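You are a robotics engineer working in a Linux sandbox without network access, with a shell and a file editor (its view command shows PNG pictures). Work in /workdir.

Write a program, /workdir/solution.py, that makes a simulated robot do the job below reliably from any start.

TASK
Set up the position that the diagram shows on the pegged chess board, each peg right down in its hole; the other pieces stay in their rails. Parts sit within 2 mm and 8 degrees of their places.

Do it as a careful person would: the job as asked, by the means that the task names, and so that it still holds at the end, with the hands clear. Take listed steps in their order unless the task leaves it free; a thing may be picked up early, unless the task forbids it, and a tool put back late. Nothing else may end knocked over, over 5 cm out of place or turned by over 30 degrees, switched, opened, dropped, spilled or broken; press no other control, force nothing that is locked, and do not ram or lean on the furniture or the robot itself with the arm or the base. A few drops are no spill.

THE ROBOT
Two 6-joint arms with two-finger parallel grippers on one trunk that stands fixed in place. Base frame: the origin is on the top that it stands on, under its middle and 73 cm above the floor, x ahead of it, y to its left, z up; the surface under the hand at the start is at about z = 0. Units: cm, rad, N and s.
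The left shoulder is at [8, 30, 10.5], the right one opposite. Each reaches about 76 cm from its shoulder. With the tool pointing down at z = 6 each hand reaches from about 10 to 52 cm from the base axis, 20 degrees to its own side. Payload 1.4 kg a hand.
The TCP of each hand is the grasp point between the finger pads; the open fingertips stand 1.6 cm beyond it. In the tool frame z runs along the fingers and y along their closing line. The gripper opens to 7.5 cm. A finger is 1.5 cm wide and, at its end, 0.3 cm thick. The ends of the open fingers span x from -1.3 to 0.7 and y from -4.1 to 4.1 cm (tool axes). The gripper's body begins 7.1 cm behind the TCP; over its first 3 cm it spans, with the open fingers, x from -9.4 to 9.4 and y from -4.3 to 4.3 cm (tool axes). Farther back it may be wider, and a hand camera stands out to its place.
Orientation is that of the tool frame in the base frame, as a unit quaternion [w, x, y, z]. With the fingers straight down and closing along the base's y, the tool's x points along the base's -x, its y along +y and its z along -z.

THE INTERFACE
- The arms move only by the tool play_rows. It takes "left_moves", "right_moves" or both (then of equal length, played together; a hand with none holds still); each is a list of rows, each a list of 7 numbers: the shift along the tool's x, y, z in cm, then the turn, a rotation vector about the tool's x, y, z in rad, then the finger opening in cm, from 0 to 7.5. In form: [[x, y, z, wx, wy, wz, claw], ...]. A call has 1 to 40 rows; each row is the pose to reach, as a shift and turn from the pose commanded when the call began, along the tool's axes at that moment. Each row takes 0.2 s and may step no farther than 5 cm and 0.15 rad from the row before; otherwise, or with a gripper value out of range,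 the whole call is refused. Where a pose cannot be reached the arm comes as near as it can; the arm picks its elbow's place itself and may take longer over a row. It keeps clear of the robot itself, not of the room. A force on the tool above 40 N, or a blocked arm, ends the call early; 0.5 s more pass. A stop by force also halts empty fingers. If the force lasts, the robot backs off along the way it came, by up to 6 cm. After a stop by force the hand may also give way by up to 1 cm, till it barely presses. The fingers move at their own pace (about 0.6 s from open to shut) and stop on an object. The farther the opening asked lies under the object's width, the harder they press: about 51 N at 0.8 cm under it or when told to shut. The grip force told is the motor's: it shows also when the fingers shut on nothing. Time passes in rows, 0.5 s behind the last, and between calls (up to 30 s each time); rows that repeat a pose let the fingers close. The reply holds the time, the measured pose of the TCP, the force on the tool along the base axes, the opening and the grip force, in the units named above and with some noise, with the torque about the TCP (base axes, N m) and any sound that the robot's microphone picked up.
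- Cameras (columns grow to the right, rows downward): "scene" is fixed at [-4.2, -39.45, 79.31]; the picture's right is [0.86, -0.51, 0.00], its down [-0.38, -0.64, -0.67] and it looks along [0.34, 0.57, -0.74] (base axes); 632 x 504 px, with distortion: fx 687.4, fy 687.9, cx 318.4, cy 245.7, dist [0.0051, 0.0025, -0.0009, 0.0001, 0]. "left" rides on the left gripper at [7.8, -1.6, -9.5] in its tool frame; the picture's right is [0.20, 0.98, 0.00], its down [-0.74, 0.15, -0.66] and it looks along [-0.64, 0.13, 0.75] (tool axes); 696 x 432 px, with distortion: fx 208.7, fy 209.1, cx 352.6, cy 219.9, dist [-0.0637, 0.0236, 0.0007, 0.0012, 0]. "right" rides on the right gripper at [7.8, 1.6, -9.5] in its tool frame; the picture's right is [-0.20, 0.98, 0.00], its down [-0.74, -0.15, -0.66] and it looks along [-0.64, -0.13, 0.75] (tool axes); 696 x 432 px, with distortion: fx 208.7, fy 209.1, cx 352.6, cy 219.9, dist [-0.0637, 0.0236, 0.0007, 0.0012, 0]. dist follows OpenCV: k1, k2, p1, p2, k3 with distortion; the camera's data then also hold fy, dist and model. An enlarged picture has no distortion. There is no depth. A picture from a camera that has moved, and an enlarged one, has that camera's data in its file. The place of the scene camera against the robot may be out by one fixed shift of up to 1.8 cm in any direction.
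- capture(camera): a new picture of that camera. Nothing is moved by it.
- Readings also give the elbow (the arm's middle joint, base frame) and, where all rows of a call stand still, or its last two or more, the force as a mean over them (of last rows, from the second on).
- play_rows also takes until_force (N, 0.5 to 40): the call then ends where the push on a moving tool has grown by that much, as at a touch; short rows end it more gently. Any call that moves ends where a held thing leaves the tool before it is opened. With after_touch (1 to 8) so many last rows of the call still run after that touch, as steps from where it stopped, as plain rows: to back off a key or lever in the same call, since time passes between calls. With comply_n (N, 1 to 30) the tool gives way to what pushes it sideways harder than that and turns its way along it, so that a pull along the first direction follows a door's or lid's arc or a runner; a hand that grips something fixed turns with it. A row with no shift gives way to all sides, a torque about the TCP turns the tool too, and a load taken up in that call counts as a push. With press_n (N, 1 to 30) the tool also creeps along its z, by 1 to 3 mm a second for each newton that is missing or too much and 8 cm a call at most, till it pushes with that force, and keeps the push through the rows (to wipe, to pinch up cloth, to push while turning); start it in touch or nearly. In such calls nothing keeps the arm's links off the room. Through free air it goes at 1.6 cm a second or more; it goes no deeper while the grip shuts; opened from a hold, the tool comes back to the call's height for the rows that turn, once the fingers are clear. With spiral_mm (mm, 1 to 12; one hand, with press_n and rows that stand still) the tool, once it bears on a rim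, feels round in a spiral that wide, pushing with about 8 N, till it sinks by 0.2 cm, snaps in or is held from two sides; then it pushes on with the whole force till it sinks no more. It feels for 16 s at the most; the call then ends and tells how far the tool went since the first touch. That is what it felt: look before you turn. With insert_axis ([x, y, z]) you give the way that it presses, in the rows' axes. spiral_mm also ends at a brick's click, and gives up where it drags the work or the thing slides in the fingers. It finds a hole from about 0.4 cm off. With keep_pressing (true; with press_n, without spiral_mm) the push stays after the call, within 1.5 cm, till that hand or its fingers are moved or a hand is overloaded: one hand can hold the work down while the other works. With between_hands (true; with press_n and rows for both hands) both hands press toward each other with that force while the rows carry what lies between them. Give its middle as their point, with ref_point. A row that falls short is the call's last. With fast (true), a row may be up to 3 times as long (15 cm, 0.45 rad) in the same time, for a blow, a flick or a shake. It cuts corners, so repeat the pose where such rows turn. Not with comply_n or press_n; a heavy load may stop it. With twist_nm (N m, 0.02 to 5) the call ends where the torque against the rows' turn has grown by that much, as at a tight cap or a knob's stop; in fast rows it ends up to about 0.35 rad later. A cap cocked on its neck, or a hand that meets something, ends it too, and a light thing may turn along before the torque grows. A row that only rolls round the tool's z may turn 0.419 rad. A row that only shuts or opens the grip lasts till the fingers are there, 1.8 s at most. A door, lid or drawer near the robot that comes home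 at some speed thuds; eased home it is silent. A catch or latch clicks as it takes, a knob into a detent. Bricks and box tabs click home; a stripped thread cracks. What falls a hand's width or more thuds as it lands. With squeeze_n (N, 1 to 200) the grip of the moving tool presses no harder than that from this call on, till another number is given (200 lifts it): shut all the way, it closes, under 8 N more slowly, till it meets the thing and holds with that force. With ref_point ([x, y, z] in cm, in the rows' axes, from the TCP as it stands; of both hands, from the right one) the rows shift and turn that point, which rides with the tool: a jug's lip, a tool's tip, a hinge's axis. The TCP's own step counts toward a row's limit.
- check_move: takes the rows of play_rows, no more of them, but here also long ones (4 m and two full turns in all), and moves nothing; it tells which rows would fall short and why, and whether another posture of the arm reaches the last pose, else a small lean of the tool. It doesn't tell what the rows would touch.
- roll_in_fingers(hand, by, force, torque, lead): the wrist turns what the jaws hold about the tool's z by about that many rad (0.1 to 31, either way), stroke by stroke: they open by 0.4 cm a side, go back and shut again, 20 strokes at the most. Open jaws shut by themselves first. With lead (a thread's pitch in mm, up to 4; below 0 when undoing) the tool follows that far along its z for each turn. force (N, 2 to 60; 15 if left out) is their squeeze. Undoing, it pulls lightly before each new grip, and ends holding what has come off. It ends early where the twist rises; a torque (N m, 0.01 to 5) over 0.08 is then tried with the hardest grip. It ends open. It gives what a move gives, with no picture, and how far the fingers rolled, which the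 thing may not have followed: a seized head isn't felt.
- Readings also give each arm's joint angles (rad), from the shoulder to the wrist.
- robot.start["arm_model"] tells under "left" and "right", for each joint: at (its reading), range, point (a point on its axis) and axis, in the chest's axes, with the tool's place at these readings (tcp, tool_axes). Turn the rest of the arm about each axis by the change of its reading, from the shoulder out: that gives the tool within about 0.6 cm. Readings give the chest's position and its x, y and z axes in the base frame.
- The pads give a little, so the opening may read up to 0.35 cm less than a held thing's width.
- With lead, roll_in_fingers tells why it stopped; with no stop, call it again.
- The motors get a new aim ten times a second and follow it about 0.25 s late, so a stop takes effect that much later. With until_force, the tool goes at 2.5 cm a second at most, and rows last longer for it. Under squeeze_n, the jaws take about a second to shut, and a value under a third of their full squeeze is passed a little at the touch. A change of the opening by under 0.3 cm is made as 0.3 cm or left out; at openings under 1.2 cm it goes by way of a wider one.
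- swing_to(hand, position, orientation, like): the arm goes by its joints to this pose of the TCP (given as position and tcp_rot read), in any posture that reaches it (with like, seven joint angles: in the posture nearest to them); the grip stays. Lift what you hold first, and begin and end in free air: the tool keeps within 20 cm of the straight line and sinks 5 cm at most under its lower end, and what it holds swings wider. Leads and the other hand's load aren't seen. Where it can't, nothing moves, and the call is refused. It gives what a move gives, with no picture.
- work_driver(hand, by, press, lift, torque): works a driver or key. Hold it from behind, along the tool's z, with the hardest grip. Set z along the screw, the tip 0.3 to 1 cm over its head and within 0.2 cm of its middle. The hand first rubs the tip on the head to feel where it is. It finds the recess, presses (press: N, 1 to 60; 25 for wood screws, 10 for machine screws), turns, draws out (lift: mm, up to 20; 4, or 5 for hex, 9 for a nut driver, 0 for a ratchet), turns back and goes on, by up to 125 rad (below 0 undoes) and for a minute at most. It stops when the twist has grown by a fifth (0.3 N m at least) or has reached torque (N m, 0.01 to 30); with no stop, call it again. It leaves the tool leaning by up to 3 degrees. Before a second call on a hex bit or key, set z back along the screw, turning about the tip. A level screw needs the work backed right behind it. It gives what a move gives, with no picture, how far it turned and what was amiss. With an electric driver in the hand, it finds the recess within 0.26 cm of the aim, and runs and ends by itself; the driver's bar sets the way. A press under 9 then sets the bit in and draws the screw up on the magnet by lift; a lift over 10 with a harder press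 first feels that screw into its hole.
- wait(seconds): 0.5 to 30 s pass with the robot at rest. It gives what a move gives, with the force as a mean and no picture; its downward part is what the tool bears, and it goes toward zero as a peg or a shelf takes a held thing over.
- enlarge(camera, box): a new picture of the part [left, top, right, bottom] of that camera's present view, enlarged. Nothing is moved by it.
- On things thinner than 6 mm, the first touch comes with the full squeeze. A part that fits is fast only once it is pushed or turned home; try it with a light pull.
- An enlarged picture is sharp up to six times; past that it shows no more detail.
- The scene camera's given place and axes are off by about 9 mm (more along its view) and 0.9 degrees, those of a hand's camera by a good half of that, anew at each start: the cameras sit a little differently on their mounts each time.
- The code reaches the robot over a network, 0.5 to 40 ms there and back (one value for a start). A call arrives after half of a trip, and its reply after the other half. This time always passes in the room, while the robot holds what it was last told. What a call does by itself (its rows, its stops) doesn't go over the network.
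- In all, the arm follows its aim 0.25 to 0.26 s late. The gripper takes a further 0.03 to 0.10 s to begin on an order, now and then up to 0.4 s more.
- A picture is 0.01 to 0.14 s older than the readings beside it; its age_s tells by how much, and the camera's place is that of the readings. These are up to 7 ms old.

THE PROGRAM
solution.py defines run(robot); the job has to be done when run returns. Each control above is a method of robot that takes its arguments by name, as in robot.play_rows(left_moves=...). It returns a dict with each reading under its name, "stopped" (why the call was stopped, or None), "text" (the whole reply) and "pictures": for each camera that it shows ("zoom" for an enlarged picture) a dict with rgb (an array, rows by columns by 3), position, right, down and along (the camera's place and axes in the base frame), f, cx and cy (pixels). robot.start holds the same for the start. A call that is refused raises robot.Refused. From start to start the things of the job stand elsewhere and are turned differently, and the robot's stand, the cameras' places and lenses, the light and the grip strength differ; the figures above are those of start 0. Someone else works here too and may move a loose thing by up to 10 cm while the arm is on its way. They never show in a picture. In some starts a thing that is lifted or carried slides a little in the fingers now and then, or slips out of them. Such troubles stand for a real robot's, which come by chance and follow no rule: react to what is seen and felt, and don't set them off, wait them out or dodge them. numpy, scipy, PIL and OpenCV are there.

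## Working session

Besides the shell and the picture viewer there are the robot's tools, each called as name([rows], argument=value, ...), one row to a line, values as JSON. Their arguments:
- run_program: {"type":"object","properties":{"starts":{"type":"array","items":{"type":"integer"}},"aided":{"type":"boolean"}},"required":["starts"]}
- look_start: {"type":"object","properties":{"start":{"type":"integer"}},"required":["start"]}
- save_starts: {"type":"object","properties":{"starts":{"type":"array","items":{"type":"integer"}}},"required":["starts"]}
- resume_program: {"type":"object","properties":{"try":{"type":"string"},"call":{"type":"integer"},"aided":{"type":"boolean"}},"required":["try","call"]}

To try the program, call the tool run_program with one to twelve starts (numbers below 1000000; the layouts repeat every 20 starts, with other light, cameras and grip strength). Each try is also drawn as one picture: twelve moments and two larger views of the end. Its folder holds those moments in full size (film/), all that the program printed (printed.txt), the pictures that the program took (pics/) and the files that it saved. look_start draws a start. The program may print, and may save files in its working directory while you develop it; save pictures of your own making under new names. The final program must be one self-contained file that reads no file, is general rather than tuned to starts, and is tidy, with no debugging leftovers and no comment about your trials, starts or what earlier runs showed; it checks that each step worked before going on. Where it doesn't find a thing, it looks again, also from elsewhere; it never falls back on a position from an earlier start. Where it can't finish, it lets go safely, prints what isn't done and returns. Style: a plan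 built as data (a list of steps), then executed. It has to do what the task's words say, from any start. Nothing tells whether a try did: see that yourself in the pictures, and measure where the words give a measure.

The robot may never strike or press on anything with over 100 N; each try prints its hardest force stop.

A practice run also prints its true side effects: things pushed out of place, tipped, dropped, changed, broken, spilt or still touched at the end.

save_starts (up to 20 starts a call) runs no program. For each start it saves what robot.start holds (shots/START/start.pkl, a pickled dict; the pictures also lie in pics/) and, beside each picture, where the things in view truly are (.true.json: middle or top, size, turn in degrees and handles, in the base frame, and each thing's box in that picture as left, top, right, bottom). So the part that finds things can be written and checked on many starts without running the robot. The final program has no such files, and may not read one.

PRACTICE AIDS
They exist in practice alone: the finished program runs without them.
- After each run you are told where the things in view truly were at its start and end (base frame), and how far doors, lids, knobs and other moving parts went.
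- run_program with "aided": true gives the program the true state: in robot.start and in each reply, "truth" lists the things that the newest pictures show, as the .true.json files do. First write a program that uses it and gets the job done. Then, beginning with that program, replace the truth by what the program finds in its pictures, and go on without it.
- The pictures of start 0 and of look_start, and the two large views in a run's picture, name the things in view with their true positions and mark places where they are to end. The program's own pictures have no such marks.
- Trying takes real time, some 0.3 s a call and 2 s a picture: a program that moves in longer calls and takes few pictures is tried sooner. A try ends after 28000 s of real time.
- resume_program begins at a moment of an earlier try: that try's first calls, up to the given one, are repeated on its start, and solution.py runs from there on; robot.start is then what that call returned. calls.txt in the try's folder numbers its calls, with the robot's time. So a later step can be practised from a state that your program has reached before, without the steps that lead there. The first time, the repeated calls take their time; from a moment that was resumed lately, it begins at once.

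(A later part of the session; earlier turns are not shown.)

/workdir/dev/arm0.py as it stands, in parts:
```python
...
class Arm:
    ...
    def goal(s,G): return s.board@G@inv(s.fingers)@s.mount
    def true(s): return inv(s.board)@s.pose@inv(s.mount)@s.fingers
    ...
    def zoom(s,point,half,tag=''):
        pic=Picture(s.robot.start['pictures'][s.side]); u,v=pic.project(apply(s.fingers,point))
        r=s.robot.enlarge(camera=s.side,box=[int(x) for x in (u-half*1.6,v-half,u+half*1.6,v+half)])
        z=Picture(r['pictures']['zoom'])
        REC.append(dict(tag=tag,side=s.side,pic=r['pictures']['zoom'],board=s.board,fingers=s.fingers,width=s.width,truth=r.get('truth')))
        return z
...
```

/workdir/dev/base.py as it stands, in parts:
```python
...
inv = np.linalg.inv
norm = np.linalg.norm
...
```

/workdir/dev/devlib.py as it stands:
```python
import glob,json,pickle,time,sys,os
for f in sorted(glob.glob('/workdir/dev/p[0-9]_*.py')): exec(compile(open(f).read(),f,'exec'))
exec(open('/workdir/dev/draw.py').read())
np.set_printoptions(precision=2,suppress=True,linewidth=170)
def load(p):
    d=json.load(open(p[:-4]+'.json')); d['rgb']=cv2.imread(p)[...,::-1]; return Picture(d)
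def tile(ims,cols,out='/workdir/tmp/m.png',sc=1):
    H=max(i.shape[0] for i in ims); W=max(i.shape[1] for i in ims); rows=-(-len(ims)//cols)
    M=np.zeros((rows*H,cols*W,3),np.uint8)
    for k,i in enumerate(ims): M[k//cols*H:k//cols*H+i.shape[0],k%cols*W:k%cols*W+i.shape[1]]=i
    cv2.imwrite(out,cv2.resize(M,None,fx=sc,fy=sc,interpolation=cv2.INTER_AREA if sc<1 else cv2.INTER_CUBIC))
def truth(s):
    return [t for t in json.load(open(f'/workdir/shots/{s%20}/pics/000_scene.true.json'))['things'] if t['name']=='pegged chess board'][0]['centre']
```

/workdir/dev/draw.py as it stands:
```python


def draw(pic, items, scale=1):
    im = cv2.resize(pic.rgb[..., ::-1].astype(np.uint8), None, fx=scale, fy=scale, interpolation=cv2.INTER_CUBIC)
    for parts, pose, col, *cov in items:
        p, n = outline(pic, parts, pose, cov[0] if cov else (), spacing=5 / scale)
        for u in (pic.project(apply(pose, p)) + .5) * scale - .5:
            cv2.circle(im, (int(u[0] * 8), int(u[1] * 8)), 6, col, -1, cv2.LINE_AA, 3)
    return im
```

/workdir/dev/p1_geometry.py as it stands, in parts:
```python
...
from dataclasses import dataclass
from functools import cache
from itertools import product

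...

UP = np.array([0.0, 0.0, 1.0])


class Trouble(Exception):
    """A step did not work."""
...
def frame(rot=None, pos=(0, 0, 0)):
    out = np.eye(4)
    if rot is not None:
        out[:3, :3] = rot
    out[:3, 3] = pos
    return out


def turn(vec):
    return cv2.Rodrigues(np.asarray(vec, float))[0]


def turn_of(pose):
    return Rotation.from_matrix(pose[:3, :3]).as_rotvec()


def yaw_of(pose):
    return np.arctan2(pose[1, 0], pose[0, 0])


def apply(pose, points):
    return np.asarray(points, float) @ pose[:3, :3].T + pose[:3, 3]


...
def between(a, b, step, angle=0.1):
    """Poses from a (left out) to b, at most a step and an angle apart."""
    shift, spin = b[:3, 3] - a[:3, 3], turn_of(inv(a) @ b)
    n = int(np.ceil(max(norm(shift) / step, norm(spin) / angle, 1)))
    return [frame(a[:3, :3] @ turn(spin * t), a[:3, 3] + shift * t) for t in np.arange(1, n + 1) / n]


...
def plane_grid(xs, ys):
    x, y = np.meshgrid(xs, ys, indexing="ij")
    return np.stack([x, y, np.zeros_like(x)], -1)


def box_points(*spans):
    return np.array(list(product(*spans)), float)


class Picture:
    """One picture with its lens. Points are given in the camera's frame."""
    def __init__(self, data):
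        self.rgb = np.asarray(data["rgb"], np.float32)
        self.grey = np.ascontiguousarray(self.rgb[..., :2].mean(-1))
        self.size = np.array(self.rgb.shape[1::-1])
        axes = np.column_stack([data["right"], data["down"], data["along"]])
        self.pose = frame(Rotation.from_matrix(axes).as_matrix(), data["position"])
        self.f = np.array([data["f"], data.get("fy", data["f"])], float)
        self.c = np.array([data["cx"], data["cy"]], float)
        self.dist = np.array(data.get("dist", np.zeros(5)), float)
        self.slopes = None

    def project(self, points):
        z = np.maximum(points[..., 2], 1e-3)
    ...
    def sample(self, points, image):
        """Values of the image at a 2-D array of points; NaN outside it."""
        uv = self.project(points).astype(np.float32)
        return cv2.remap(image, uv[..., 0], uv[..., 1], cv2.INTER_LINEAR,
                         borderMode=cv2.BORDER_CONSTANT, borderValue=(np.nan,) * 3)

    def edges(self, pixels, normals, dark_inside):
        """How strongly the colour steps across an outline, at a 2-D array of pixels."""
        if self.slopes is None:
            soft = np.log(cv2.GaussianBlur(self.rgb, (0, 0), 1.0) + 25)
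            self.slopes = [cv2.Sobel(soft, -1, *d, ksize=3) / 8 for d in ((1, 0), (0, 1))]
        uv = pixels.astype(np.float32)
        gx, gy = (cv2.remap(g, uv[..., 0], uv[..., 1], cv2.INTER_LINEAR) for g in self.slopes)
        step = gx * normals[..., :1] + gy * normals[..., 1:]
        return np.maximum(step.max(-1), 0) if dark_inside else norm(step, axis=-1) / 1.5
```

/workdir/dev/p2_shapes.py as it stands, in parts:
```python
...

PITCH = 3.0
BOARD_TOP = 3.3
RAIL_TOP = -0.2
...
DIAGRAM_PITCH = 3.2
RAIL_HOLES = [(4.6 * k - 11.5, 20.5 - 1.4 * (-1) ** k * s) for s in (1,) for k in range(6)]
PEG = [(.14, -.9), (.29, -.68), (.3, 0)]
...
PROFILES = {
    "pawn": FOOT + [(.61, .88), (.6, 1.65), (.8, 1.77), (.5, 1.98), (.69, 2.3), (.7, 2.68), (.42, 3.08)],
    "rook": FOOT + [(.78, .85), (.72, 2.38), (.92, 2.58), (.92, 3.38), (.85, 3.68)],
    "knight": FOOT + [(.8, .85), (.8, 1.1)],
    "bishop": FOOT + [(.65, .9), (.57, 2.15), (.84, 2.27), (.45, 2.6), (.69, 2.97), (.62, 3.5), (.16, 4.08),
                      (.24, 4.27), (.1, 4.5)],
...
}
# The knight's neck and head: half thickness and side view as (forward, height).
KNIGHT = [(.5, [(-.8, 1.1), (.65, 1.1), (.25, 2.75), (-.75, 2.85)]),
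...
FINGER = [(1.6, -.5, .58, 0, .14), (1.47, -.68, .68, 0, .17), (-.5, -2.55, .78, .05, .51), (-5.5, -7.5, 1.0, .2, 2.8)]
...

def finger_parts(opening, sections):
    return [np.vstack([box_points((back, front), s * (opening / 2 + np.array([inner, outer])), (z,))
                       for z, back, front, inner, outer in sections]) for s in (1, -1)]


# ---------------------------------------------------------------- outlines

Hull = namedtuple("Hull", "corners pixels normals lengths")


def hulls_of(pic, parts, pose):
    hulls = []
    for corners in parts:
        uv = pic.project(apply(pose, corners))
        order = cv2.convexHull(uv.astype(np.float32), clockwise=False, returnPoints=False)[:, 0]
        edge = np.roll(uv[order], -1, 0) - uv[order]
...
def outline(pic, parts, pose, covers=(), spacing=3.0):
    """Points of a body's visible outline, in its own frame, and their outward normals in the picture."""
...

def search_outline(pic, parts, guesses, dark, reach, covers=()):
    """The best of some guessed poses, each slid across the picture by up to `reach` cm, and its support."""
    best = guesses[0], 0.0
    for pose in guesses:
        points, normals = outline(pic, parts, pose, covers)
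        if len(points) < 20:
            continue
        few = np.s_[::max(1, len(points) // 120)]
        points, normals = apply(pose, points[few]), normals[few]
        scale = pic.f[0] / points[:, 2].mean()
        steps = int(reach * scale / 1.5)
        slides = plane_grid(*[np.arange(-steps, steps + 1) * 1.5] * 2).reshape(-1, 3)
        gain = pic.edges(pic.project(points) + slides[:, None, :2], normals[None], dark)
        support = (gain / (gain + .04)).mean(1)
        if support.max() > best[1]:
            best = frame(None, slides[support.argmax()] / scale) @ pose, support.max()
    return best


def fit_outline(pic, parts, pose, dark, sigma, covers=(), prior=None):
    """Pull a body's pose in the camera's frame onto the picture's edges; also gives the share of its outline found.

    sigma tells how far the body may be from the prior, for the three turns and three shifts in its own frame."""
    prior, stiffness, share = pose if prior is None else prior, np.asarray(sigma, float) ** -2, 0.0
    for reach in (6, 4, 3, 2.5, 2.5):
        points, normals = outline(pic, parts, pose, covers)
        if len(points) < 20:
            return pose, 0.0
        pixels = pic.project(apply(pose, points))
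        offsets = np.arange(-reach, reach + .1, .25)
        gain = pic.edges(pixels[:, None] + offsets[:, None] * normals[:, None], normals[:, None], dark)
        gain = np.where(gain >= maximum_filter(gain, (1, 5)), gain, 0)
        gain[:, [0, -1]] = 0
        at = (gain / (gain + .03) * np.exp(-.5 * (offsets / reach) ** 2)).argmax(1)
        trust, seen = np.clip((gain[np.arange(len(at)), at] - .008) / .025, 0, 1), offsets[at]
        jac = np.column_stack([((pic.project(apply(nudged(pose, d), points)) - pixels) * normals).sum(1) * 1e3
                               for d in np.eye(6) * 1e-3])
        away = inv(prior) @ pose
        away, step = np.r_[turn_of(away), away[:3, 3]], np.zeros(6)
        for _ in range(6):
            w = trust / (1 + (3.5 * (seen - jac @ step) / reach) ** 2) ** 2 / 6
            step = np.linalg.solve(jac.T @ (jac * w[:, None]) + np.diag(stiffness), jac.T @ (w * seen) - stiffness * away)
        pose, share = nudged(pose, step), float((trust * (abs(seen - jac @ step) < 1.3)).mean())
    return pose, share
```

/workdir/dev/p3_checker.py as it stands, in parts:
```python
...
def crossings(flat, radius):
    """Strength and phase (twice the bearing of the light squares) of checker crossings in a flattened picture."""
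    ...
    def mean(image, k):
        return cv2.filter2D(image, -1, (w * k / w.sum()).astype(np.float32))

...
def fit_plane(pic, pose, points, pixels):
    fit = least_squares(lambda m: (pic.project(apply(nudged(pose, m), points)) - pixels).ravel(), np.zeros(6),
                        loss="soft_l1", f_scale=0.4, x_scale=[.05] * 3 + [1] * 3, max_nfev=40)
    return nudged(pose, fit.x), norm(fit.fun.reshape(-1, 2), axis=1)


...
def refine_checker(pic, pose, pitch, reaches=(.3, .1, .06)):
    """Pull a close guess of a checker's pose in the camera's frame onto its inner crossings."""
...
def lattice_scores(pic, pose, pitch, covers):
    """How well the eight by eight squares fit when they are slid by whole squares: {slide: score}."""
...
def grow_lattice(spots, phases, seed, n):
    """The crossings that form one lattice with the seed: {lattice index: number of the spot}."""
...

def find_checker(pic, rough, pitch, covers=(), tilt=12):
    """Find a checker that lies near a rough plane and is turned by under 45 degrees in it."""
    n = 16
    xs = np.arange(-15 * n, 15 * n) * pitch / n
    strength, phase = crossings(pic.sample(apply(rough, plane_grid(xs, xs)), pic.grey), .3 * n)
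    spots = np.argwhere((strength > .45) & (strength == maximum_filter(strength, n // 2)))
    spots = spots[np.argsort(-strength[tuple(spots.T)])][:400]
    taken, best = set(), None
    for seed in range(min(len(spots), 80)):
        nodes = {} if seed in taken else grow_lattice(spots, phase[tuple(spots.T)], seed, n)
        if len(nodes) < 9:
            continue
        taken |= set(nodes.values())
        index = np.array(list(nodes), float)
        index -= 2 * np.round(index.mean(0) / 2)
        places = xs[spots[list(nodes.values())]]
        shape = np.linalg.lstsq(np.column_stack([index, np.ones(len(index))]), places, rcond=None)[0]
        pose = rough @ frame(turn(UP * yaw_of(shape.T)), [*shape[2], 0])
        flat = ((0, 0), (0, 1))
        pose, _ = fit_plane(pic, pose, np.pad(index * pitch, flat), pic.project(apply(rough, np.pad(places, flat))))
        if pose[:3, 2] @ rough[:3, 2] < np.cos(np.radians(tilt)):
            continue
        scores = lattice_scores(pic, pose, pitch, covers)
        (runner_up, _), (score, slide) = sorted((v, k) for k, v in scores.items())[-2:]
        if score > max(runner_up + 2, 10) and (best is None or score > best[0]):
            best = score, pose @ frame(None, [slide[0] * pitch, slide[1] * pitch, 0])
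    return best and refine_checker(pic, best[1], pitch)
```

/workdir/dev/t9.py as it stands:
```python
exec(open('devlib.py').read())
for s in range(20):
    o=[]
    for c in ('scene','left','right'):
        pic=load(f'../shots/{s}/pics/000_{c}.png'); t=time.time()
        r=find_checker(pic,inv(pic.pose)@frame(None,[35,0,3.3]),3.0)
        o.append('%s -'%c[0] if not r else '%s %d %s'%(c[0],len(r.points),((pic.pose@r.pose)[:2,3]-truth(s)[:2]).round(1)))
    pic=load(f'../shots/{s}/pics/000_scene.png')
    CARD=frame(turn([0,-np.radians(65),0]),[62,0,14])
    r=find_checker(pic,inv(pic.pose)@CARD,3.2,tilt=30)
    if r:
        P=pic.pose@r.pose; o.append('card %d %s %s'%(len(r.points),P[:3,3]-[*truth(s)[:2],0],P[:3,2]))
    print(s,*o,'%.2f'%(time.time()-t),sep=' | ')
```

View /workdir/tmp/m.png

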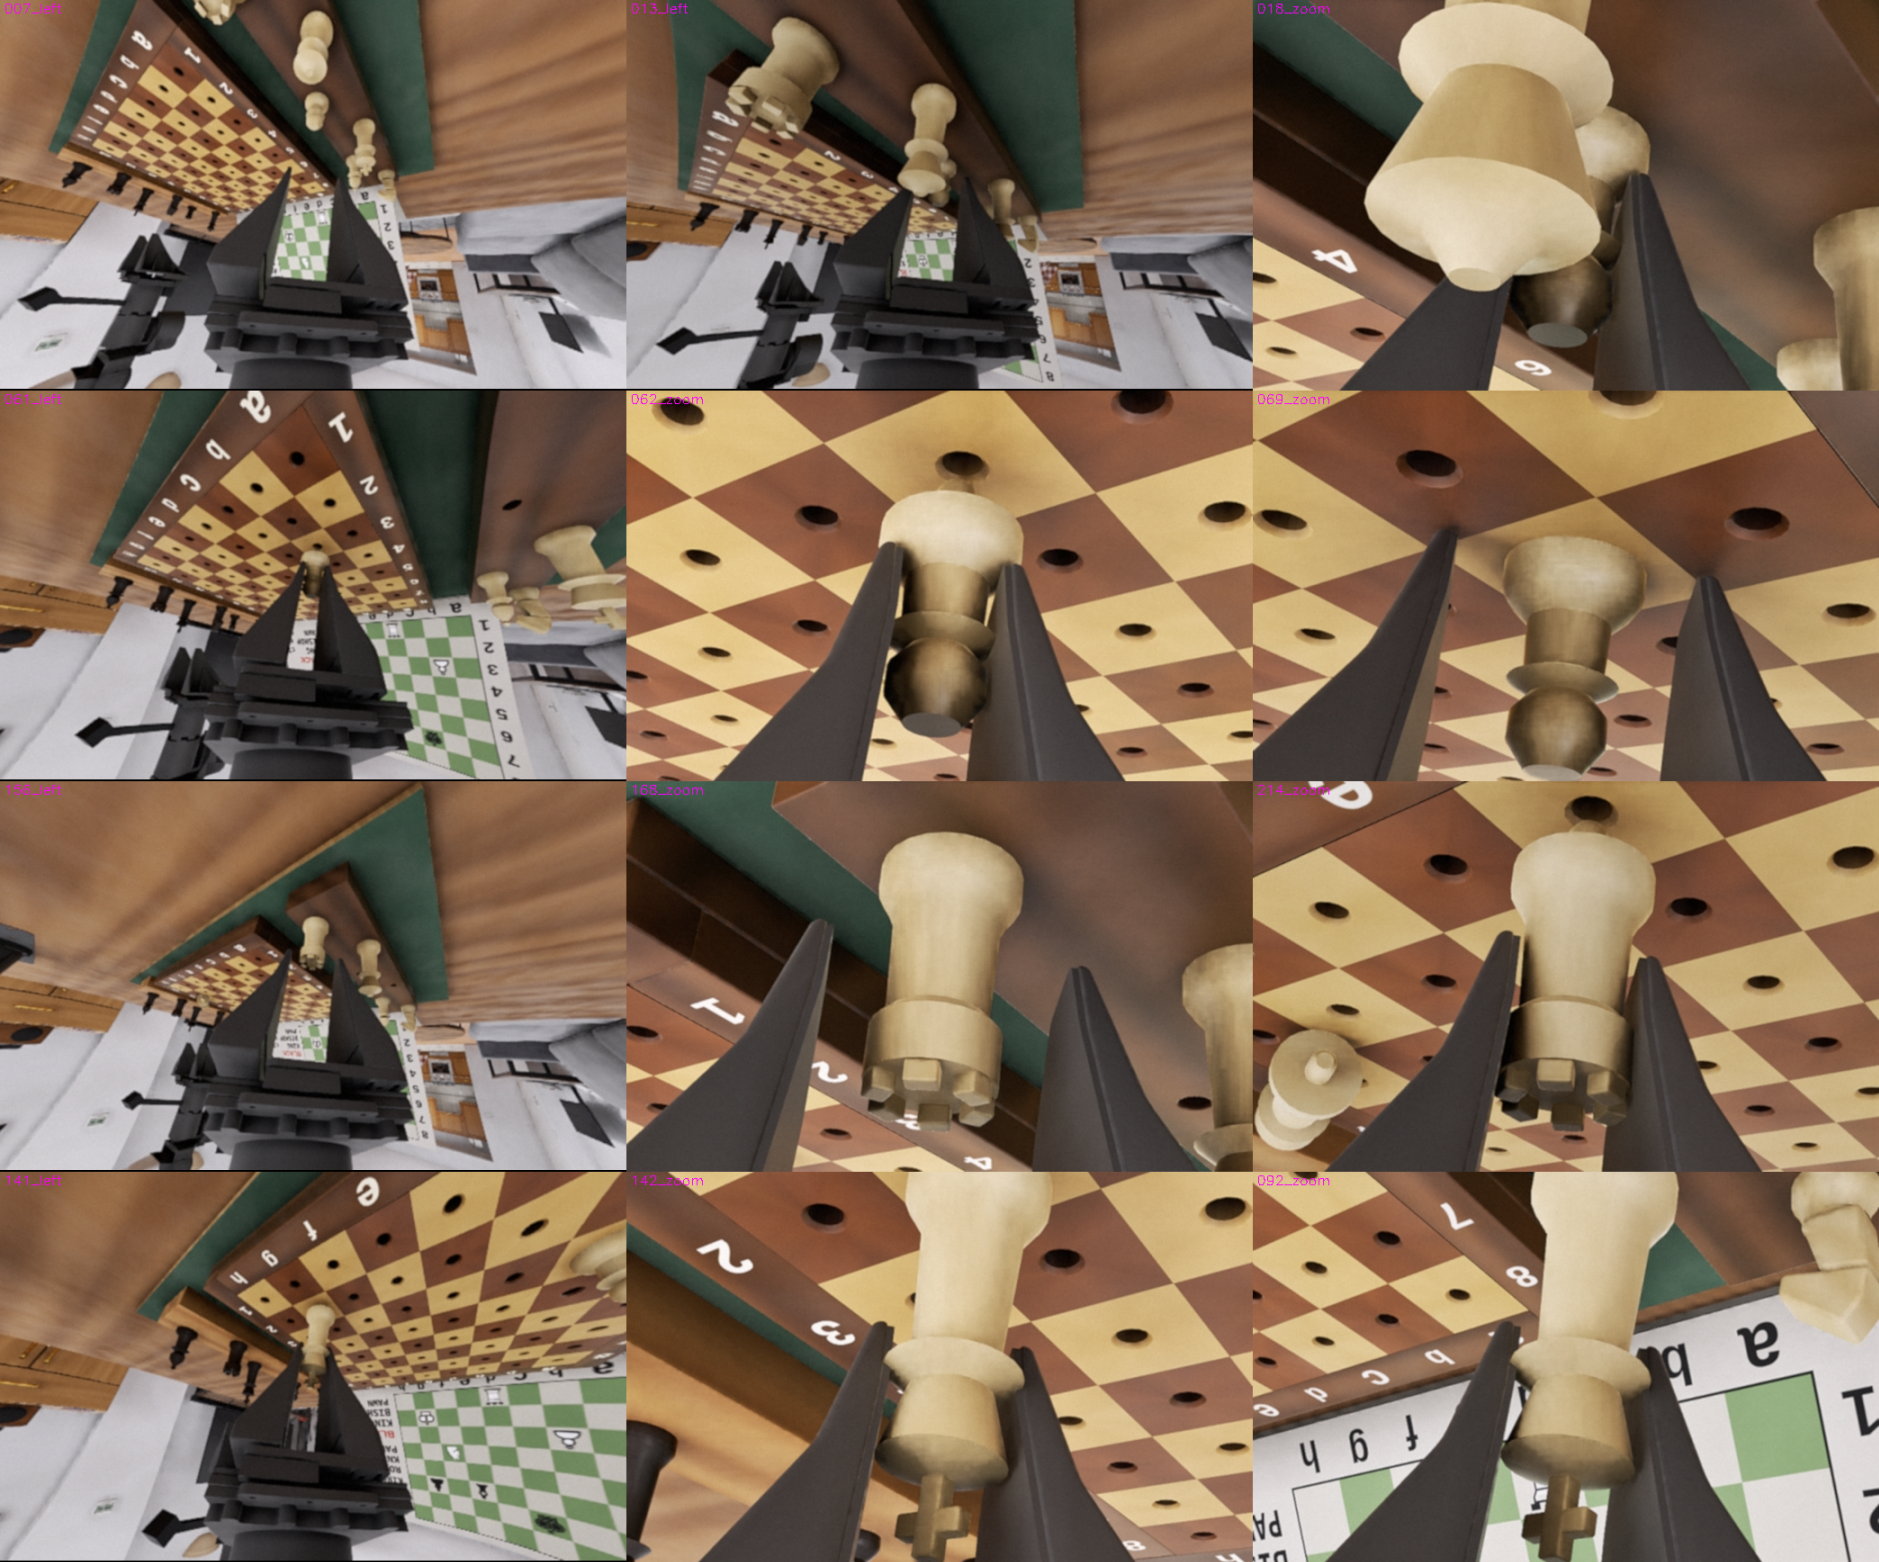

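```bash
cd /workdir/runs; grep -h '!!' */log.txt | sed 's/stops so far[^]]*//' | cut -c1-420 | sort | uniq -c | sort -rn | head -20; grep -h -i "reach" */printed.txt | cut -c1-400 | head; head -c 1500 006_start17/calls.txt; python - <<'E'
import pickle
s=pickle.load(open('/workdir/shots/0/start.pkl','rb'))
print(s.keys()); print(s['arm_model']['left']); print(s['text'][:1500])
E
```

```text
    100    !! None [']
      1    !! stopped in row 1 (left hand): the force on the tool passed its limit at 40 N (the readings are from after the stop); the commanded pose is now the measured one [']
      1    !! None ['the left tool went since the first touch: [0.58, -0.57, -0.05]', ']
      1    !! None ['the left tool went since the first touch: [0.05, 0.0, -0.04]', ']
      1    !! None ['the left tool went since the first touch: [0.0, 0.02, -0.03]']
CHECK {'stopped': None, 'text': 'left hand would fall short: row 3, 4 (row 3: joint 4 at its end (1 is at the shoulder); short by 1.7 cm and 0.0 rad; no clear posture reaches the last pose from here; it does with the tool turned by [0.192, -0.192, 0.0] rad about the base axes)', 'left hand would fall short': 'row 3, 4 (row 3: joint 4 at its end (1 is at the shoulder); short by 1.7 cm and 0.0 rad; 
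left hand out of reach, approached as far as the arm can: row 3 (row 3: joint 4 at its end (1 is at the shoulder); short by 1.7 cm and 0.0 rad)
CHECK {'stopped': None, 'text': 'right hand would fall short: row 4, 5 (row 4: joint 4 at its end (1 is at the shoulder); short by 1.6 cm and 0.0 rad; no clear posture reaches the last pose from here; it does with the tool turned by [0.192, -0.192, 0.0] rad about the base axes)', 'right hand would fall short': 'row 4, 5 (row 4: joint 4 at its end (1 is at the shoulder); short by 1.6 cm and 0.0 rad
1 1.2 s swing_to
2 3.3 s play_rows
3 3.3 s capture
4 3.5 s enlarge
5 5.4 s play_rows
6 5.4 s capture
7 6.7 s play_rows
8 6.7 s capture
9 8.2 s play_rows
10 8.9 s play_rows
11 9.8 s play_rows
12 9.8 s capture
13 10.0 s enlarge
14 11.3 s play_rows
15 11.3 s capture
16 11.5 s enlarge
17 12.2 s play_rows
18 13.0 s play_rows
19 13.7 s play_rows
20 14.4 s play_rows
21 15.1 s play_rows
22 16.2 s play_rows
23 16.2 s capture
24 16.4 s enlarge
25 17.8 s play_rows
26 17.8 s capture
27 18.8 s play_rows
28 18.8 s capture
29 20.1 s play_rows
30 20.8 s play_rows
31 21.6 s play_rows
32 22.5 s play_rows
33 23.2 s play_rows
34 23.9 s play_rows
35 24.7 s play_rows
36 25.4 s play_rows
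37 26.1 s play_rows
38 26.8 s play_rows
39 27.6 s play_rows
40 28.3 s play_rows
41 28.3 s capture
42 29.1 s play_rows
43 29.9 s play_rows
44 30.6 s play_rows
45 31.3 s play_rows
46 32.1 s play_rows
47 32.9 s play_rows
48 33.6 s play_rows
49 34.3 s play_rows
50 35.0 s play_rows
51 35.8 s play_rows
52 36.5 s play_rows
53 37.2 s play_rows
54 37.2 s capture
55 37.4 s enlarge
56 55.7 s play_rows
57 55.7 s capture
58 55.9 s enlarge
59 56.7 s play_rows
60 56.8 s capture
61 56.9 s enlarge
62 58.0 s play_rows
63 58.8 s swing_to
64 60.5 s play_rows
65 60.5 s capture
66 61.5 s play_rows
67 61.5 s capture
68 63.1 s play_rows
69 63.8 s play_rows
70 63.8 s capture
71 63.9 s enlarge
72 65.2 s play_rows
73 65.2 s capture
74 65.3 s enlarge
75 66.0 s play_rows
76 66.7 s play_rows
77 67.4 s play_rows
78 68.2 s play_rows
79 68.9 s pladict_keys(['stopped', 'text', 'time_s', 'left_position', 'left_tcp_rot', 'left_force', 'left_moment', 'left_grip_width', 'left_gripper_force', 'left_joint angles', 'left_elbow', 'right_position', 'right_tcp_rot', 'right_force', 'right_moment', 'right_grip_width', 'right_gripper_force', 'right_joint angles', 'right_elbow', 'chest position', 'chest axes', 'pictures', 'arm_model'])
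{'at': [0.01309, 0.43686, 0.00017, 1.33814, 1.3748, 1.55718, 0.01693], 'range': [[-2.58309, 3.01942], [-1.53589, 2.05949], [0.0, 0.0], [0.03491, 3.05433], [-1.53589, 1.53589], [0.03491, 3.10669], [-2.05949, 2.05949]], 'point': [[6.0, 30.0, -4.09], [8.0, 29.97, 0.0], [8.0, 29.97, 0.0], [19.17, 29.83, 23.92], [44.37, 29.5, 24.83], [48.26, 29.45, 17.4], [44.28, 29.45, 13.9]], 'axis': [[0.0, 0.0, -1.0], [0.0131, 0.9999, 0.0], [0.0, 0.0, 0.0], [0.0131, 0.9999, 0.0], [0.0131, 0.9999, 0.0], [0.9999, -0.0131, -0.0081], [0.0083, 0.0135, 0.9999]], 'slides': [False, False, False, False, False, False, False], 'tcp': [39.78, 29.26, 0.84], 'tool_axes': [[-1.0, -0.0038, 0.0084], [-0.0039, 0.9999, -0.0135], [-0.0083, -0.0135, -0.9999]]}
time_s: 0.0
left_position: [39.79, 29.26, 11.33]
left_tcp_rot: [-0.005, -0.002, 1.0, -0.007]
left_force: [0.1, -0.1, 0.4]
left_moment: [-0.01, 0.0, 0.0]
left_grip_width: 7.49
left_gripper_force: 0.0
left_joint angles: [0.012, 0.436, 0.0, 1.339, 1.375, 1.557, 0.017]
left_elbow: [19.22, 29.8, 34.39]
right_position: [39.75, -29.3, 12.17]
right_tcp_rot: [-0.009, 0.004, 1.0, 0.009]
right_force: [0.2, -0.1, -0.7]
right_moment: [0.02, -0.03, 0.0]
right_grip_width: 7.49
right_gripper_force: 0.0
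right_joint angles: [0.01, 0.447, 0.0, 1.292, 1.421, 1.553, 0.017]
right_elbow: [19.4, -29.9, 34.3]
chest position: [-0.01, -0.01, 10.5]
chest axes: [[1.0, 0.0, 0.0], [0.0, 1.0, 0.0], [0.0, 0.0, 1.0]]
```

```bash
cd /workdir/runs; cat 006_start17/pics/003_left.json; echo; cat 006_start17/pics/004_zoom.json; echo; python - <<'E'
import glob,cv2,json
S={}
for f in glob.glob('/workdir/runs/*/pics/*zoom.png'):
    d=json.load(open(f[:-4]+'.json')); S.setdefault(cv2.imread(f).shape[:2],[]).append(round(d['f']/208.7,1))
print({k:sorted(set(v)) for k,v in S.items()})
E
grep -h -A3 "out of reach" */printed.txt | cut -c1-300 | head -8
```

```text
{"position": [27.35, 8.33, 22.92], "right": [0.1893, 0.9763, -0.1055], "down": [0.3553, 0.0321, 0.9342], "along": [0.9154, -0.2143, -0.3408], "f": 208.7, "cx": 352.6, "cy": 219.9, "fy": 209.1, "dist": [-0.0637, 0.0236, 0.0007, 0.0012, 0], "model": "radial", "age_s": 0.037}
{"position": [27.4, 8.28, 22.99], "right": [0.1856, 0.9771, -0.1046], "down": [0.3515, 0.0333, 0.9356], "along": [0.9176, -0.2104, -0.3373], "f": 742.4, "cx": 347.0, "cy": 249.8, "age_s": 0.027}
{(504, 632): [6.0, 6.8, 7.5, 8.3, 17.8, 19.8], (434, 696): [1.0, 1.4, 2.6, 2.8, 3.6, 5.1]}
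left hand out of reach, approached as far as the arm can: row 3 (row 3: joint 4 at its end (1 is at the shoulder); short by 1.7 cm and 0.0 rad)
right_position: [39.81, -29.25, 12.1]
right_tcp_rot: [-0.009, 0.003, 1.0, 0.007]
right_force: [-0.3, 0.3, -0.1]
```

```bash
cd /workdir/dev; python - <<'E'
s=open('p1_geometry.py').read()
s=s.replace('''        self.slopes = None

    def project''','''        self.likeness = {}

    def project''')
i=s.index('    def edges(self')
s=s[:i]+'''    @cached_property
    def slopes(self):
        soft = np.log(cv2.GaussianBlur(self.rgb, (0, 0), 1.0) + 25)
        return [cv2.Sobel(soft, -1, *d, ksize=3) / 8 for d in ((1, 0), (0, 1))]

    def edges(self, pixels, normals, dark):
        """How strongly the colour steps across an outline, at a 2-D array of pixels."""
        uv = pixels.astype(np.float32)
        gx, gy = (cv2.remap(g, uv[..., 0], uv[..., 1], cv2.INTER_LINEAR) for g in self.slopes)
        return edge_strength(gx * normals[..., :1] + gy * normals[..., 1:], dark)

    def outline_maps(self, dark):
        """For each bearing of an outline's normal, how much each pixel looks like such an outline (padded)."""
        if dark not in self.likeness:
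            gx, gy = self.slopes
            full, maps = edge_strength(np.hypot(gx, gy), False), []
            for a in np.arange(BEARINGS) * 2 * np.pi / BEARINGS:
                gain = edge_strength(gx * np.float32(np.cos(a)) + gy * np.float32(np.sin(a)), dark)
                like = gain / (gain + .02) * np.minimum(gain / (full + 1e-6), 1) ** 6
                maps.append(np.pad(cv2.dilate(like, np.ones((3, 3))), PADDING))
            self.likeness[dark] = maps
        return self.likeness[dark]


def edge_strength(step, dark):
    """A dark body only gives steps toward a brighter outside."""
    if dark:
        step = np.maximum(step, 0)
    return np.sqrt(np.einsum("...i,...i", step, step)) / 1.5
'''
s=s.replace("from functools import cache\n","from functools import cache, cached_property\n")
s=s.replace("UP = np.array([0.0, 0.0, 1.0])\n","UP = np.array([0.0, 0.0, 1.0])\nBEARINGS = 16\nPADDING = 130\n")
open('p1_geometry.py','w').write(s)

s=open('p2_shapes.py').read()
i=s.index('RAIL_HOLES'); j=s.index('PEG = ')
s=s[:i]+'''SQUARES = {f"{file}{r + 1}": np.array([r - 3.5, 3.5 - f, 0]) * PITCH for f, file in enumerate("abcdefgh") for r in range(8)}
RAILS = {side: {f"{side} rail {k + 1}": np.array([4.6 * k - 11.5, 20.5 * sign - 1.4 * (-1) ** k, RAIL_TOP]) for k in range(6)}
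         for side, sign in SIDES.items()}
HOLES = SQUARES | RAILS["left"] | RAILS["right"]
'''+s[j:]
s=s.replace("PITCH = 3.0\nBOARD_TOP",'SIDES = {"left": 1, "right": -1}\nPITCH = 3.0\nBOARD_TOP')
s=s.replace("# The knight's neck",'''# Height of the fingertips over a piece's underside.
GRIP_HEIGHT = {"pawn": 1.1, "rook": 1.7, "knight": 1.7, "bishop": 1.3, "queen": 2.3, "king": 2.3}
# The knight's neck''')
s=s.replace('''def finger_parts(''','''@cache
def piece_balls(kind):
    """A piece as balls that hold it: rows of x, y, z and radius."""
    radii, heights = np.array(PROFILES[kind] + ([(1.1, 3.9)] if kind == "knight" else [])).T
    levels = np.linspace(.2, heights[-1] - .3, 8)
    return np.array([(0, 0, z, max(.55, np.interp(z + np.linspace(-.4, .4, 9), heights, radii).max())) for z in levels])


def finger_parts(''')
s=s.replace('''def finger_parts(opening, sections):
    return [np.vstack([box_points((back, front), s * (opening / 2 + np.array([inner, outer])), (z,))
                       for z, back, front, inner, outer in sections]) for s in (1, -1)]
''','''def finger_parts(opening, sections):
    return [np.vstack([box_points((back, front), s * (opening / 2 + np.array([inner, outer])), (z,))
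                       for z, back, front, inner, outer in sections]) for s in (1, -1)]


def gripper_points(opening, camera):
    """Points on those parts of the gripper that can meet a piece."""
    table = np.array(FINGER)[::-1].T
    points = [box_points(np.linspace(-9.4, 2, 12), np.linspace(-4.3, 4.3, 9), (-7.1,)),
              camera + box_points(*[(-1.3, 0, 1.3)] * 3)]
    for z in np.linspace(-5.5, 1.6, 12):
        back, front, _, outer = (np.interp(z, table[0], row) for row in table[1:])
        points.append(box_points(np.linspace(back, front, 5), (-opening / 2 - outer, opening / 2 + outer), (z,)))
    return np.vstack(points)
''')
i=s.index('def search_outline'); j=s.index('def fit_outline')
s=s[:i]+'''def search_outline(pic, parts, guesses, dark, reach, covers=()):
    """The best of some guessed poses, each slid across the picture by up to `reach` cm, and its support."""
    best, maps = (guesses[0], 0.0), pic.outline_maps(dark)
    for pose in guesses:
        points, normals = outline(pic, parts, pose, covers)
        if len(points) < 20:
            continue
        few = np.s_[::max(1, len(points) // 120)]
        points, normals = apply(pose, points[few]), normals[few]
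        scale = pic.f[0] / points[:, 2].mean()
        r = min(int(reach * scale), PADDING)
        corners = np.round(pic.project(points)).astype(int) + PADDING - r
        bearings = np.round(np.arctan2(normals[:, 1], normals[:, 0]) * BEARINGS / 2 / np.pi).astype(int)
        support = sum(maps[b][v:v + 2 * r + 1, u:u + 2 * r + 1] for (u, v), b in zip(corners, bearings)) / len(points)
        v, u = np.unravel_index(support.argmax(), support.shape)
        if support[v, u] > best[1]:
            best = frame(None, np.array([u - r, v - r, 0]) / scale) @ pose, float(support[v, u])
    return best


'''+s[j:]
open('p2_shapes.py','w').write(s)

s=open('p3_checker.py').read()
i=s.index('def find_checker')
s=s[:i]+'''def lattices(pic, rough, pitch, tilt):
    """Poses of the lattices that lie near a rough plane and are turned by under 45 degrees in it."""
    n = 16
    xs = np.arange(-15 * n, 15 * n) * pitch / n
    strength, phase = crossings(pic.sample(apply(rough, plane_grid(xs, xs)), pic.grey), .3 * n)
    spots = np.argwhere((strength > .45) & (strength == maximum_filter(strength, n // 2)))
    spots = spots[np.argsort(-strength[tuple(spots.T)])][:400]
    taken = set()
    for seed in range(min(len(spots), 80)):
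        nodes = {} if seed in taken else grow_lattice(spots, phase[tuple(spots.T)], seed, n)
        if len(nodes) < 8:
            continue
        taken |= set(nodes.values())
        index = np.array(list(nodes), float)
        index -= 2 * np.round(index.mean(0) / 2)
        places = xs[spots[list(nodes.values())]]
        shape = np.linalg.lstsq(np.column_stack([index, np.ones(len(index))]), places, rcond=None)[0]
        pose = rough @ frame(turn(UP * yaw_of(shape.T)), [*shape[2], 0])
        flat = ((0, 0), (0, 1))
        pose, _ = fit_plane(pic, pose, np.pad(index * pitch, flat), pic.project(apply(rough, np.pad(places, flat))))
        if pose[:3, 2] @ rough[:3, 2] > np.cos(np.radians(tilt)):
            yield pose


def find_checker(pic, rough, pitch, covers=(), tilt=12, trust=0):
    """Find a checker near a rough pose in the camera's frame; `trust` favours the place that this pose gives it."""
    close = refine_checker(pic, rough, pitch) if trust else None
    best = 9, None
    for pose in [*lattices(pic, rough, pitch, tilt), *([close.pose] if close else [])]:
        ranked = []
        for slide, score in lattice_scores(pic, pose, pitch, covers).items():
            slid = pose @ frame(None, [slide[0] * pitch, slide[1] * pitch, 0])
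            away = norm(inv(slid)[:2, 3] - inv(rough)[:2, 3]) / pitch
            ranked.append((score + trust * np.exp(-away ** 4 * 2), slid))
        ranked.sort(key=lambda entry: -entry[0])
        if ranked[0][0] > max(ranked[1][0] + 2, best[0]):
            best = ranked[0]
    return None if best[1] is None else refine_checker(pic, best[1], pitch)
'''
open('p3_checker.py','w').write(s)
E
cat > p4_arm.py <<'E'


# ---------------------------------------------------------------- the arms

JOINT_FRICTION = np.array([.009, .012, .017, .016, .013, .015])  # how far a joint trails its aim, rad
JOINT_STIFFNESS = np.array([80, 80, 80, 10, 10, 10])  # N m per rad


class Kinematics:
    def __init__(self, start, side):
        model = start["arm_model"][side]
        self.used = [i for i, axis in enumerate(model["axis"]) if norm(axis) > .5]
        self.at, self.range, self.points, axes = (np.array(model[k])[self.used] for k in ("at", "range", "point", "axis"))
        self.axes = axes / norm(axes, axis=1, keepdims=True)
        self.chest = frame(np.array(start["chest axes"]).T, start["chest position"])
        self.tool = frame(Rotation.from_matrix(np.array(model["tool_axes"]).T).as_matrix(), model["tcp"])
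        self.foot = apply(self.chest, self.points[0])
        upper, fore = np.diff(self.points[1:4], axis=0)
        self.range[2, 0] = self.at[2] - np.arccos(upper @ fore / norm(upper) / norm(fore)) + .1

    def forward(self, q):
        """The tool's pose, and its shift and turn for each joint."""
        pose, lines = self.chest, []
        for point, axis, angle in zip(self.points, self.axes, q - self.at):
            lines.append((apply(pose, point), pose[:3, :3] @ axis))
            rot = turn(axis * angle)
            pose = pose @ frame(rot, point - rot @ point)
        pose = pose @ self.tool
        at, along = np.array(lines).transpose(1, 0, 2)
        return pose, np.vstack([np.cross(along, pose[:3, 3] - at).T, along.T])

    def bearing(self, point):
        return np.arctan2(point[1] - self.foot[1], point[0] - self.foot[0])

    def solve(self, goal, q=None, spare=0.0):
        """Joint angles for a tool pose that keep `spare` rad from the joints' ends, or None."""
        if q is None:
            q = np.r_[self.bearing(goal[:3, 3]) * self.axes[0, 2], self.at[1:]]
        weight = np.array([1, 1, 1, 20, 20, 20])
        for _ in range(25):
            pose, jac = self.forward(q)
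            miss = weight * np.r_[goal[:3, 3] - pose[:3, 3], turn_of(goal @ inv(pose))]
            if norm(miss) < .005:
                return q
            jac = jac * weight[:, None]
            step = np.linalg.solve(jac.T @ jac + .5 * np.eye(6), jac.T @ miss)
            q = np.clip(q + step / max(1, abs(step).max() / .5), self.range[:, 0] + spare, self.range[:, 1] - spare)
        return None


class Arm:
    """Moves one arm by its own readings, making up for the friction in its joints."""

    def __init__(self, robot, side):
        self.robot, self.side, self.kin = robot, side, Kinematics(robot.start, side)
        self.friction = np.array([JOINT_FRICTION, JOINT_FRICTION])  # backward and forward
        self.note(robot.start)
        self.aim, self.opening = self.pose, 7.5

    def note(self, reply):
        w, x, y, z = reply[f"{self.side}_tcp_rot"]
        self.pose = frame(Rotation.from_quat([x, y, z, w]).as_matrix(), reply[f"{self.side}_position"])
        self.width = reply[f"{self.side}_grip_width"]
        rough = np.array(reply[f"{self.side}_joint angles"])[self.kin.used]
        fine = self.kin.solve(self.pose, rough, -.05)
        self.q = rough if fine is None else fine
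        dev_note(self, reply)  #D

    def finish(self, reply, aim):
        self.aim = aim
        self.note(reply)
        if reply["stopped"] or "out of reach" in reply["text"]:
            self.aim = self.pose
            raise Trouble(f"the {self.side} arm stopped short ({reply['stopped'] or 'out of reach'})")

    def send(self, aims, rest=1):
        """Command these poses one after the other, and rest for some rows at the last."""
        path = [self.aim]
        for aim in aims:
            path += between(path[-1], aim, 4.5, .14)
        path = path[1:] + path[-1:] * rest
        for k in range(0, len(path), 40):
            steps = [inv(self.aim) @ aim for aim in path[k:k + 40]]
            rows = [[*step[:3, 3].tolist(), *turn_of(step).tolist(), self.opening] for step in steps]
            self.finish(self.robot.play_rows(**{f"{self.side}_moves": rows}), path[k:k + 40][-1])

    def pin_aim(self):
        """Rows count from the commanded pose, which no reading tells; a swing to it makes it known."""
        x, y, z, w = Rotation.from_matrix(self.aim[:3, :3]).as_quat().tolist()
        reply = self.robot.swing_to(hand=self.side, position=self.aim[:3, 3].tolist(), orientation=[w, x, y, z])
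        self.finish(reply, self.aim)

    def grip(self, opening):
        self.opening = opening
        self.send([self.aim], 2)

    def lead(self):
        """How far the joints' aims are ahead of them."""
        aims = self.kin.solve(self.aim, self.q, -.05)
        return np.zeros(6) if aims is None else aims - self.q

    def follow(self, path, rest=2):
        q, lead, aims = self.q, np.clip(self.lead(), -self.friction[0], self.friction[1]), []
        for pose in path:
            last, q = q, self.kin.solve(pose, q, .035)
            if q is None:
                raise Trouble(f"the {self.side} arm can't reach")
            needed = np.where(q > last, self.friction[1], -self.friction[0])
            lead = lead + (needed - lead) * np.minimum(abs(q - last) / .004, 1)
            aims.append(self.kin.forward(q + lead)[0])
        self.send(aims, rest)

    def settle(self, goal, point, slack):
        """Bring a point of the tool to where the goal has it, moving only the joints that are worth stirring."""
        slack = np.r_[slack, slack, 1.5 * slack, .015, .015, .03]
        trace = []  #D
        for _ in range(8):
            jac = self.kin.forward(self.q)[1]
            jac = np.vstack([jac[:3] + np.cross(jac[3:].T, self.pose[:3, :3] @ point).T, jac[3:]]) / slack[:, None]
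            miss = np.r_[apply(goal, point) - apply(self.pose, point), turn_of(goal @ inv(self.pose))] / slack
            trace.append(round(float(norm(miss)), 1))  #D
            choices = [np.linalg.pinv(jac * use) @ miss * use for use in product((0, 1), repeat=6)]
            step = min(choices, key=lambda s: norm(miss - jac @ s) ** 2 + norm(jac * (s != 0) * .002) ** 2)
            if norm(miss) < 1.3 or not step.any():
                break
            way, sign, before = ((step > 0).astype(int), np.arange(6)), np.sign(step), self.q
            idle = np.clip(self.lead(), -.6 * self.friction[0], .6 * self.friction[1])
            aims = before + np.where(step != 0, step + sign * self.friction[way], idle)
            self.send([self.kin.forward(aims)[0]])
            moved = (self.q - before) * sign > .0012
            felt = np.where(moved, (self.friction[way] + (aims - self.q) * sign) / 2, self.friction[way] + .002)
            self.friction[way] = np.where(step != 0, np.clip(felt, .002, .032), self.friction[way])
        log("      settle", trace)  #D

    def bear_down(self, goal, force):
        """Aim for a pose and add what the soft joints need to push straight down there with this force (N)."""
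        q = self.kin.solve(goal, self.q)
        if q is None:
            raise Trouble(f"the {self.side} arm can't reach")
        give = self.kin.forward(q)[1][2] * -force / 100 / JOINT_STIFFNESS
        lead = np.clip(self.lead(), -self.friction[0], self.friction[1])
        self.send(between(self.aim, self.kin.forward(q + lead + give)[0], .5, .03), 2)

    def relax(self):
        """Take the aim back to where the arm is, so that it presses on nothing."""
        self.send(between(self.aim, self.kin.forward(self.q + np.diff(self.friction, axis=0)[0] / 2)[0], 1, .05))
E
python t9.py | head -5
```

```text
0 | s 49 [-1.3 -0.4] | l 10 [-1.3 -0.6] | r - | card 43 [24.71  5.08 13.26] [-0.86  0.01  0.51] | 0.46
1 | s 49 [0.3 0.4] | l - | r 17 [-0.1 -0. ] | card 44 [26.13  5.63 13.89] [-0.86  0.02  0.5 ] | 0.50
2 | s - | l - | r - | 0.29
3 | s 35 [-1.9  0.4] | l - | r - | card 37 [22.34  2.86 13.37] [-0.86  0.01  0.51] | 0.27
4 | s - | l - | r - | card 48 [23.3  10.69 15.13] [-0.87 -0.02  0.5 ] | 0.34
```

```bash
cd /workdir/dev; cat > devlib.py <<'E'
import glob,json,pickle,time,sys,os
def log(*a): print(*a)
def dev_note(*a): pass
for f in sorted(glob.glob('/workdir/dev/p[0-9]_*.py')): exec(compile(open(f).read(),f,'exec'))
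exec(open('/workdir/dev/draw.py').read())
np.set_printoptions(precision=2,suppress=True,linewidth=170)
def load(p):
    d=json.load(open(p[:-4]+'.json')); d['rgb']=cv2.imread(p)[...,::-1]; return Picture(d)
def tile(ims,cols,out='/workdir/tmp/m.png',sc=1):
    H=max(i.shape[0] for i in ims); W=max(i.shape[1] for i in ims); rows=-(-len(ims)//cols)
    M=np.zeros((rows*H,cols*W,3),np.uint8)
    for k,i in enumerate(ims): M[k//cols*H:k//cols*H+i.shape[0],k%cols*W:k%cols*W+i.shape[1]]=i
    cv2.imwrite(out,cv2.resize(M,None,fx=sc,fy=sc,interpolation=cv2.INTER_AREA if sc<1 else cv2.INTER_CUBIC))
def truth(s):
    return [t for t in json.load(open(f'/workdir/shots/{s%20}/pics/000_scene.true.json'))['things'] if t['name']=='pegged chess board'][0]['centre']
E
cat > t10.py <<'E'
exec(open('devlib.py').read())
import glob
ims=[]
for f in sorted(glob.glob('../runs/002_start17/pics/0*_*.png')):
    if '000_' in f: continue
    pic=load(f)
    CARD=frame(turn([0,-np.radians(60),0]),[62,4,14])
    r=find_checker(pic,inv(pic.pose)@CARD,3.2,tilt=25)
    if not r: print(f,None); continue
    P=pic.pose@r.pose; print(f,len(r.points),P[:3,3],P[:3,2],pic.pose[:3,3],pic.f)
    n=56; xs=-(np.arange(8*n)+.5-4*n)*3.2/n
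    ims.append(np.nan_to_num(pic.sample(apply(r.pose,plane_grid(xs,xs)),pic.rgb))[...,::-1].astype(np.uint8))
tile(ims,3)
E
python t10.py
```

```text
../runs/002_start17/pics/006_left.png None
../runs/002_start17/pics/007_zoom.png None
../runs/002_start17/pics/008_zoom.png None
../runs/002_start17/pics/009_zoom.png None
../runs/002_start17/pics/012_left.png 34 [62.98  3.84 14.79] [-0.88  0.02  0.48] [27.51  4.18 28.15] [208.7 209.1]
../runs/002_start17/pics/013_zoom.png 30 [63.01  3.96 14.94] [-0.88  0.01  0.48] [27.54  4.17 28.15] [589.1 589.1]
../runs/002_start17/pics/015_left.png None
../runs/002_start17/pics/017_left.png 36 [60.94  3.8  14.79] [-0.88  0.04  0.47] [34.2  38.45 17.29] [208.7 209.1]
../runs/002_start17/pics/018_zoom.png None
../runs/002_start17/pics/019_zoom.png None
../runs/002_start17/pics/020_zoom.png None
../runs/002_start17/pics/021_zoom.png None
../runs/002_start17/pics/022_scene.png None
../runs/002_start17/pics/023_zoom.png None
```

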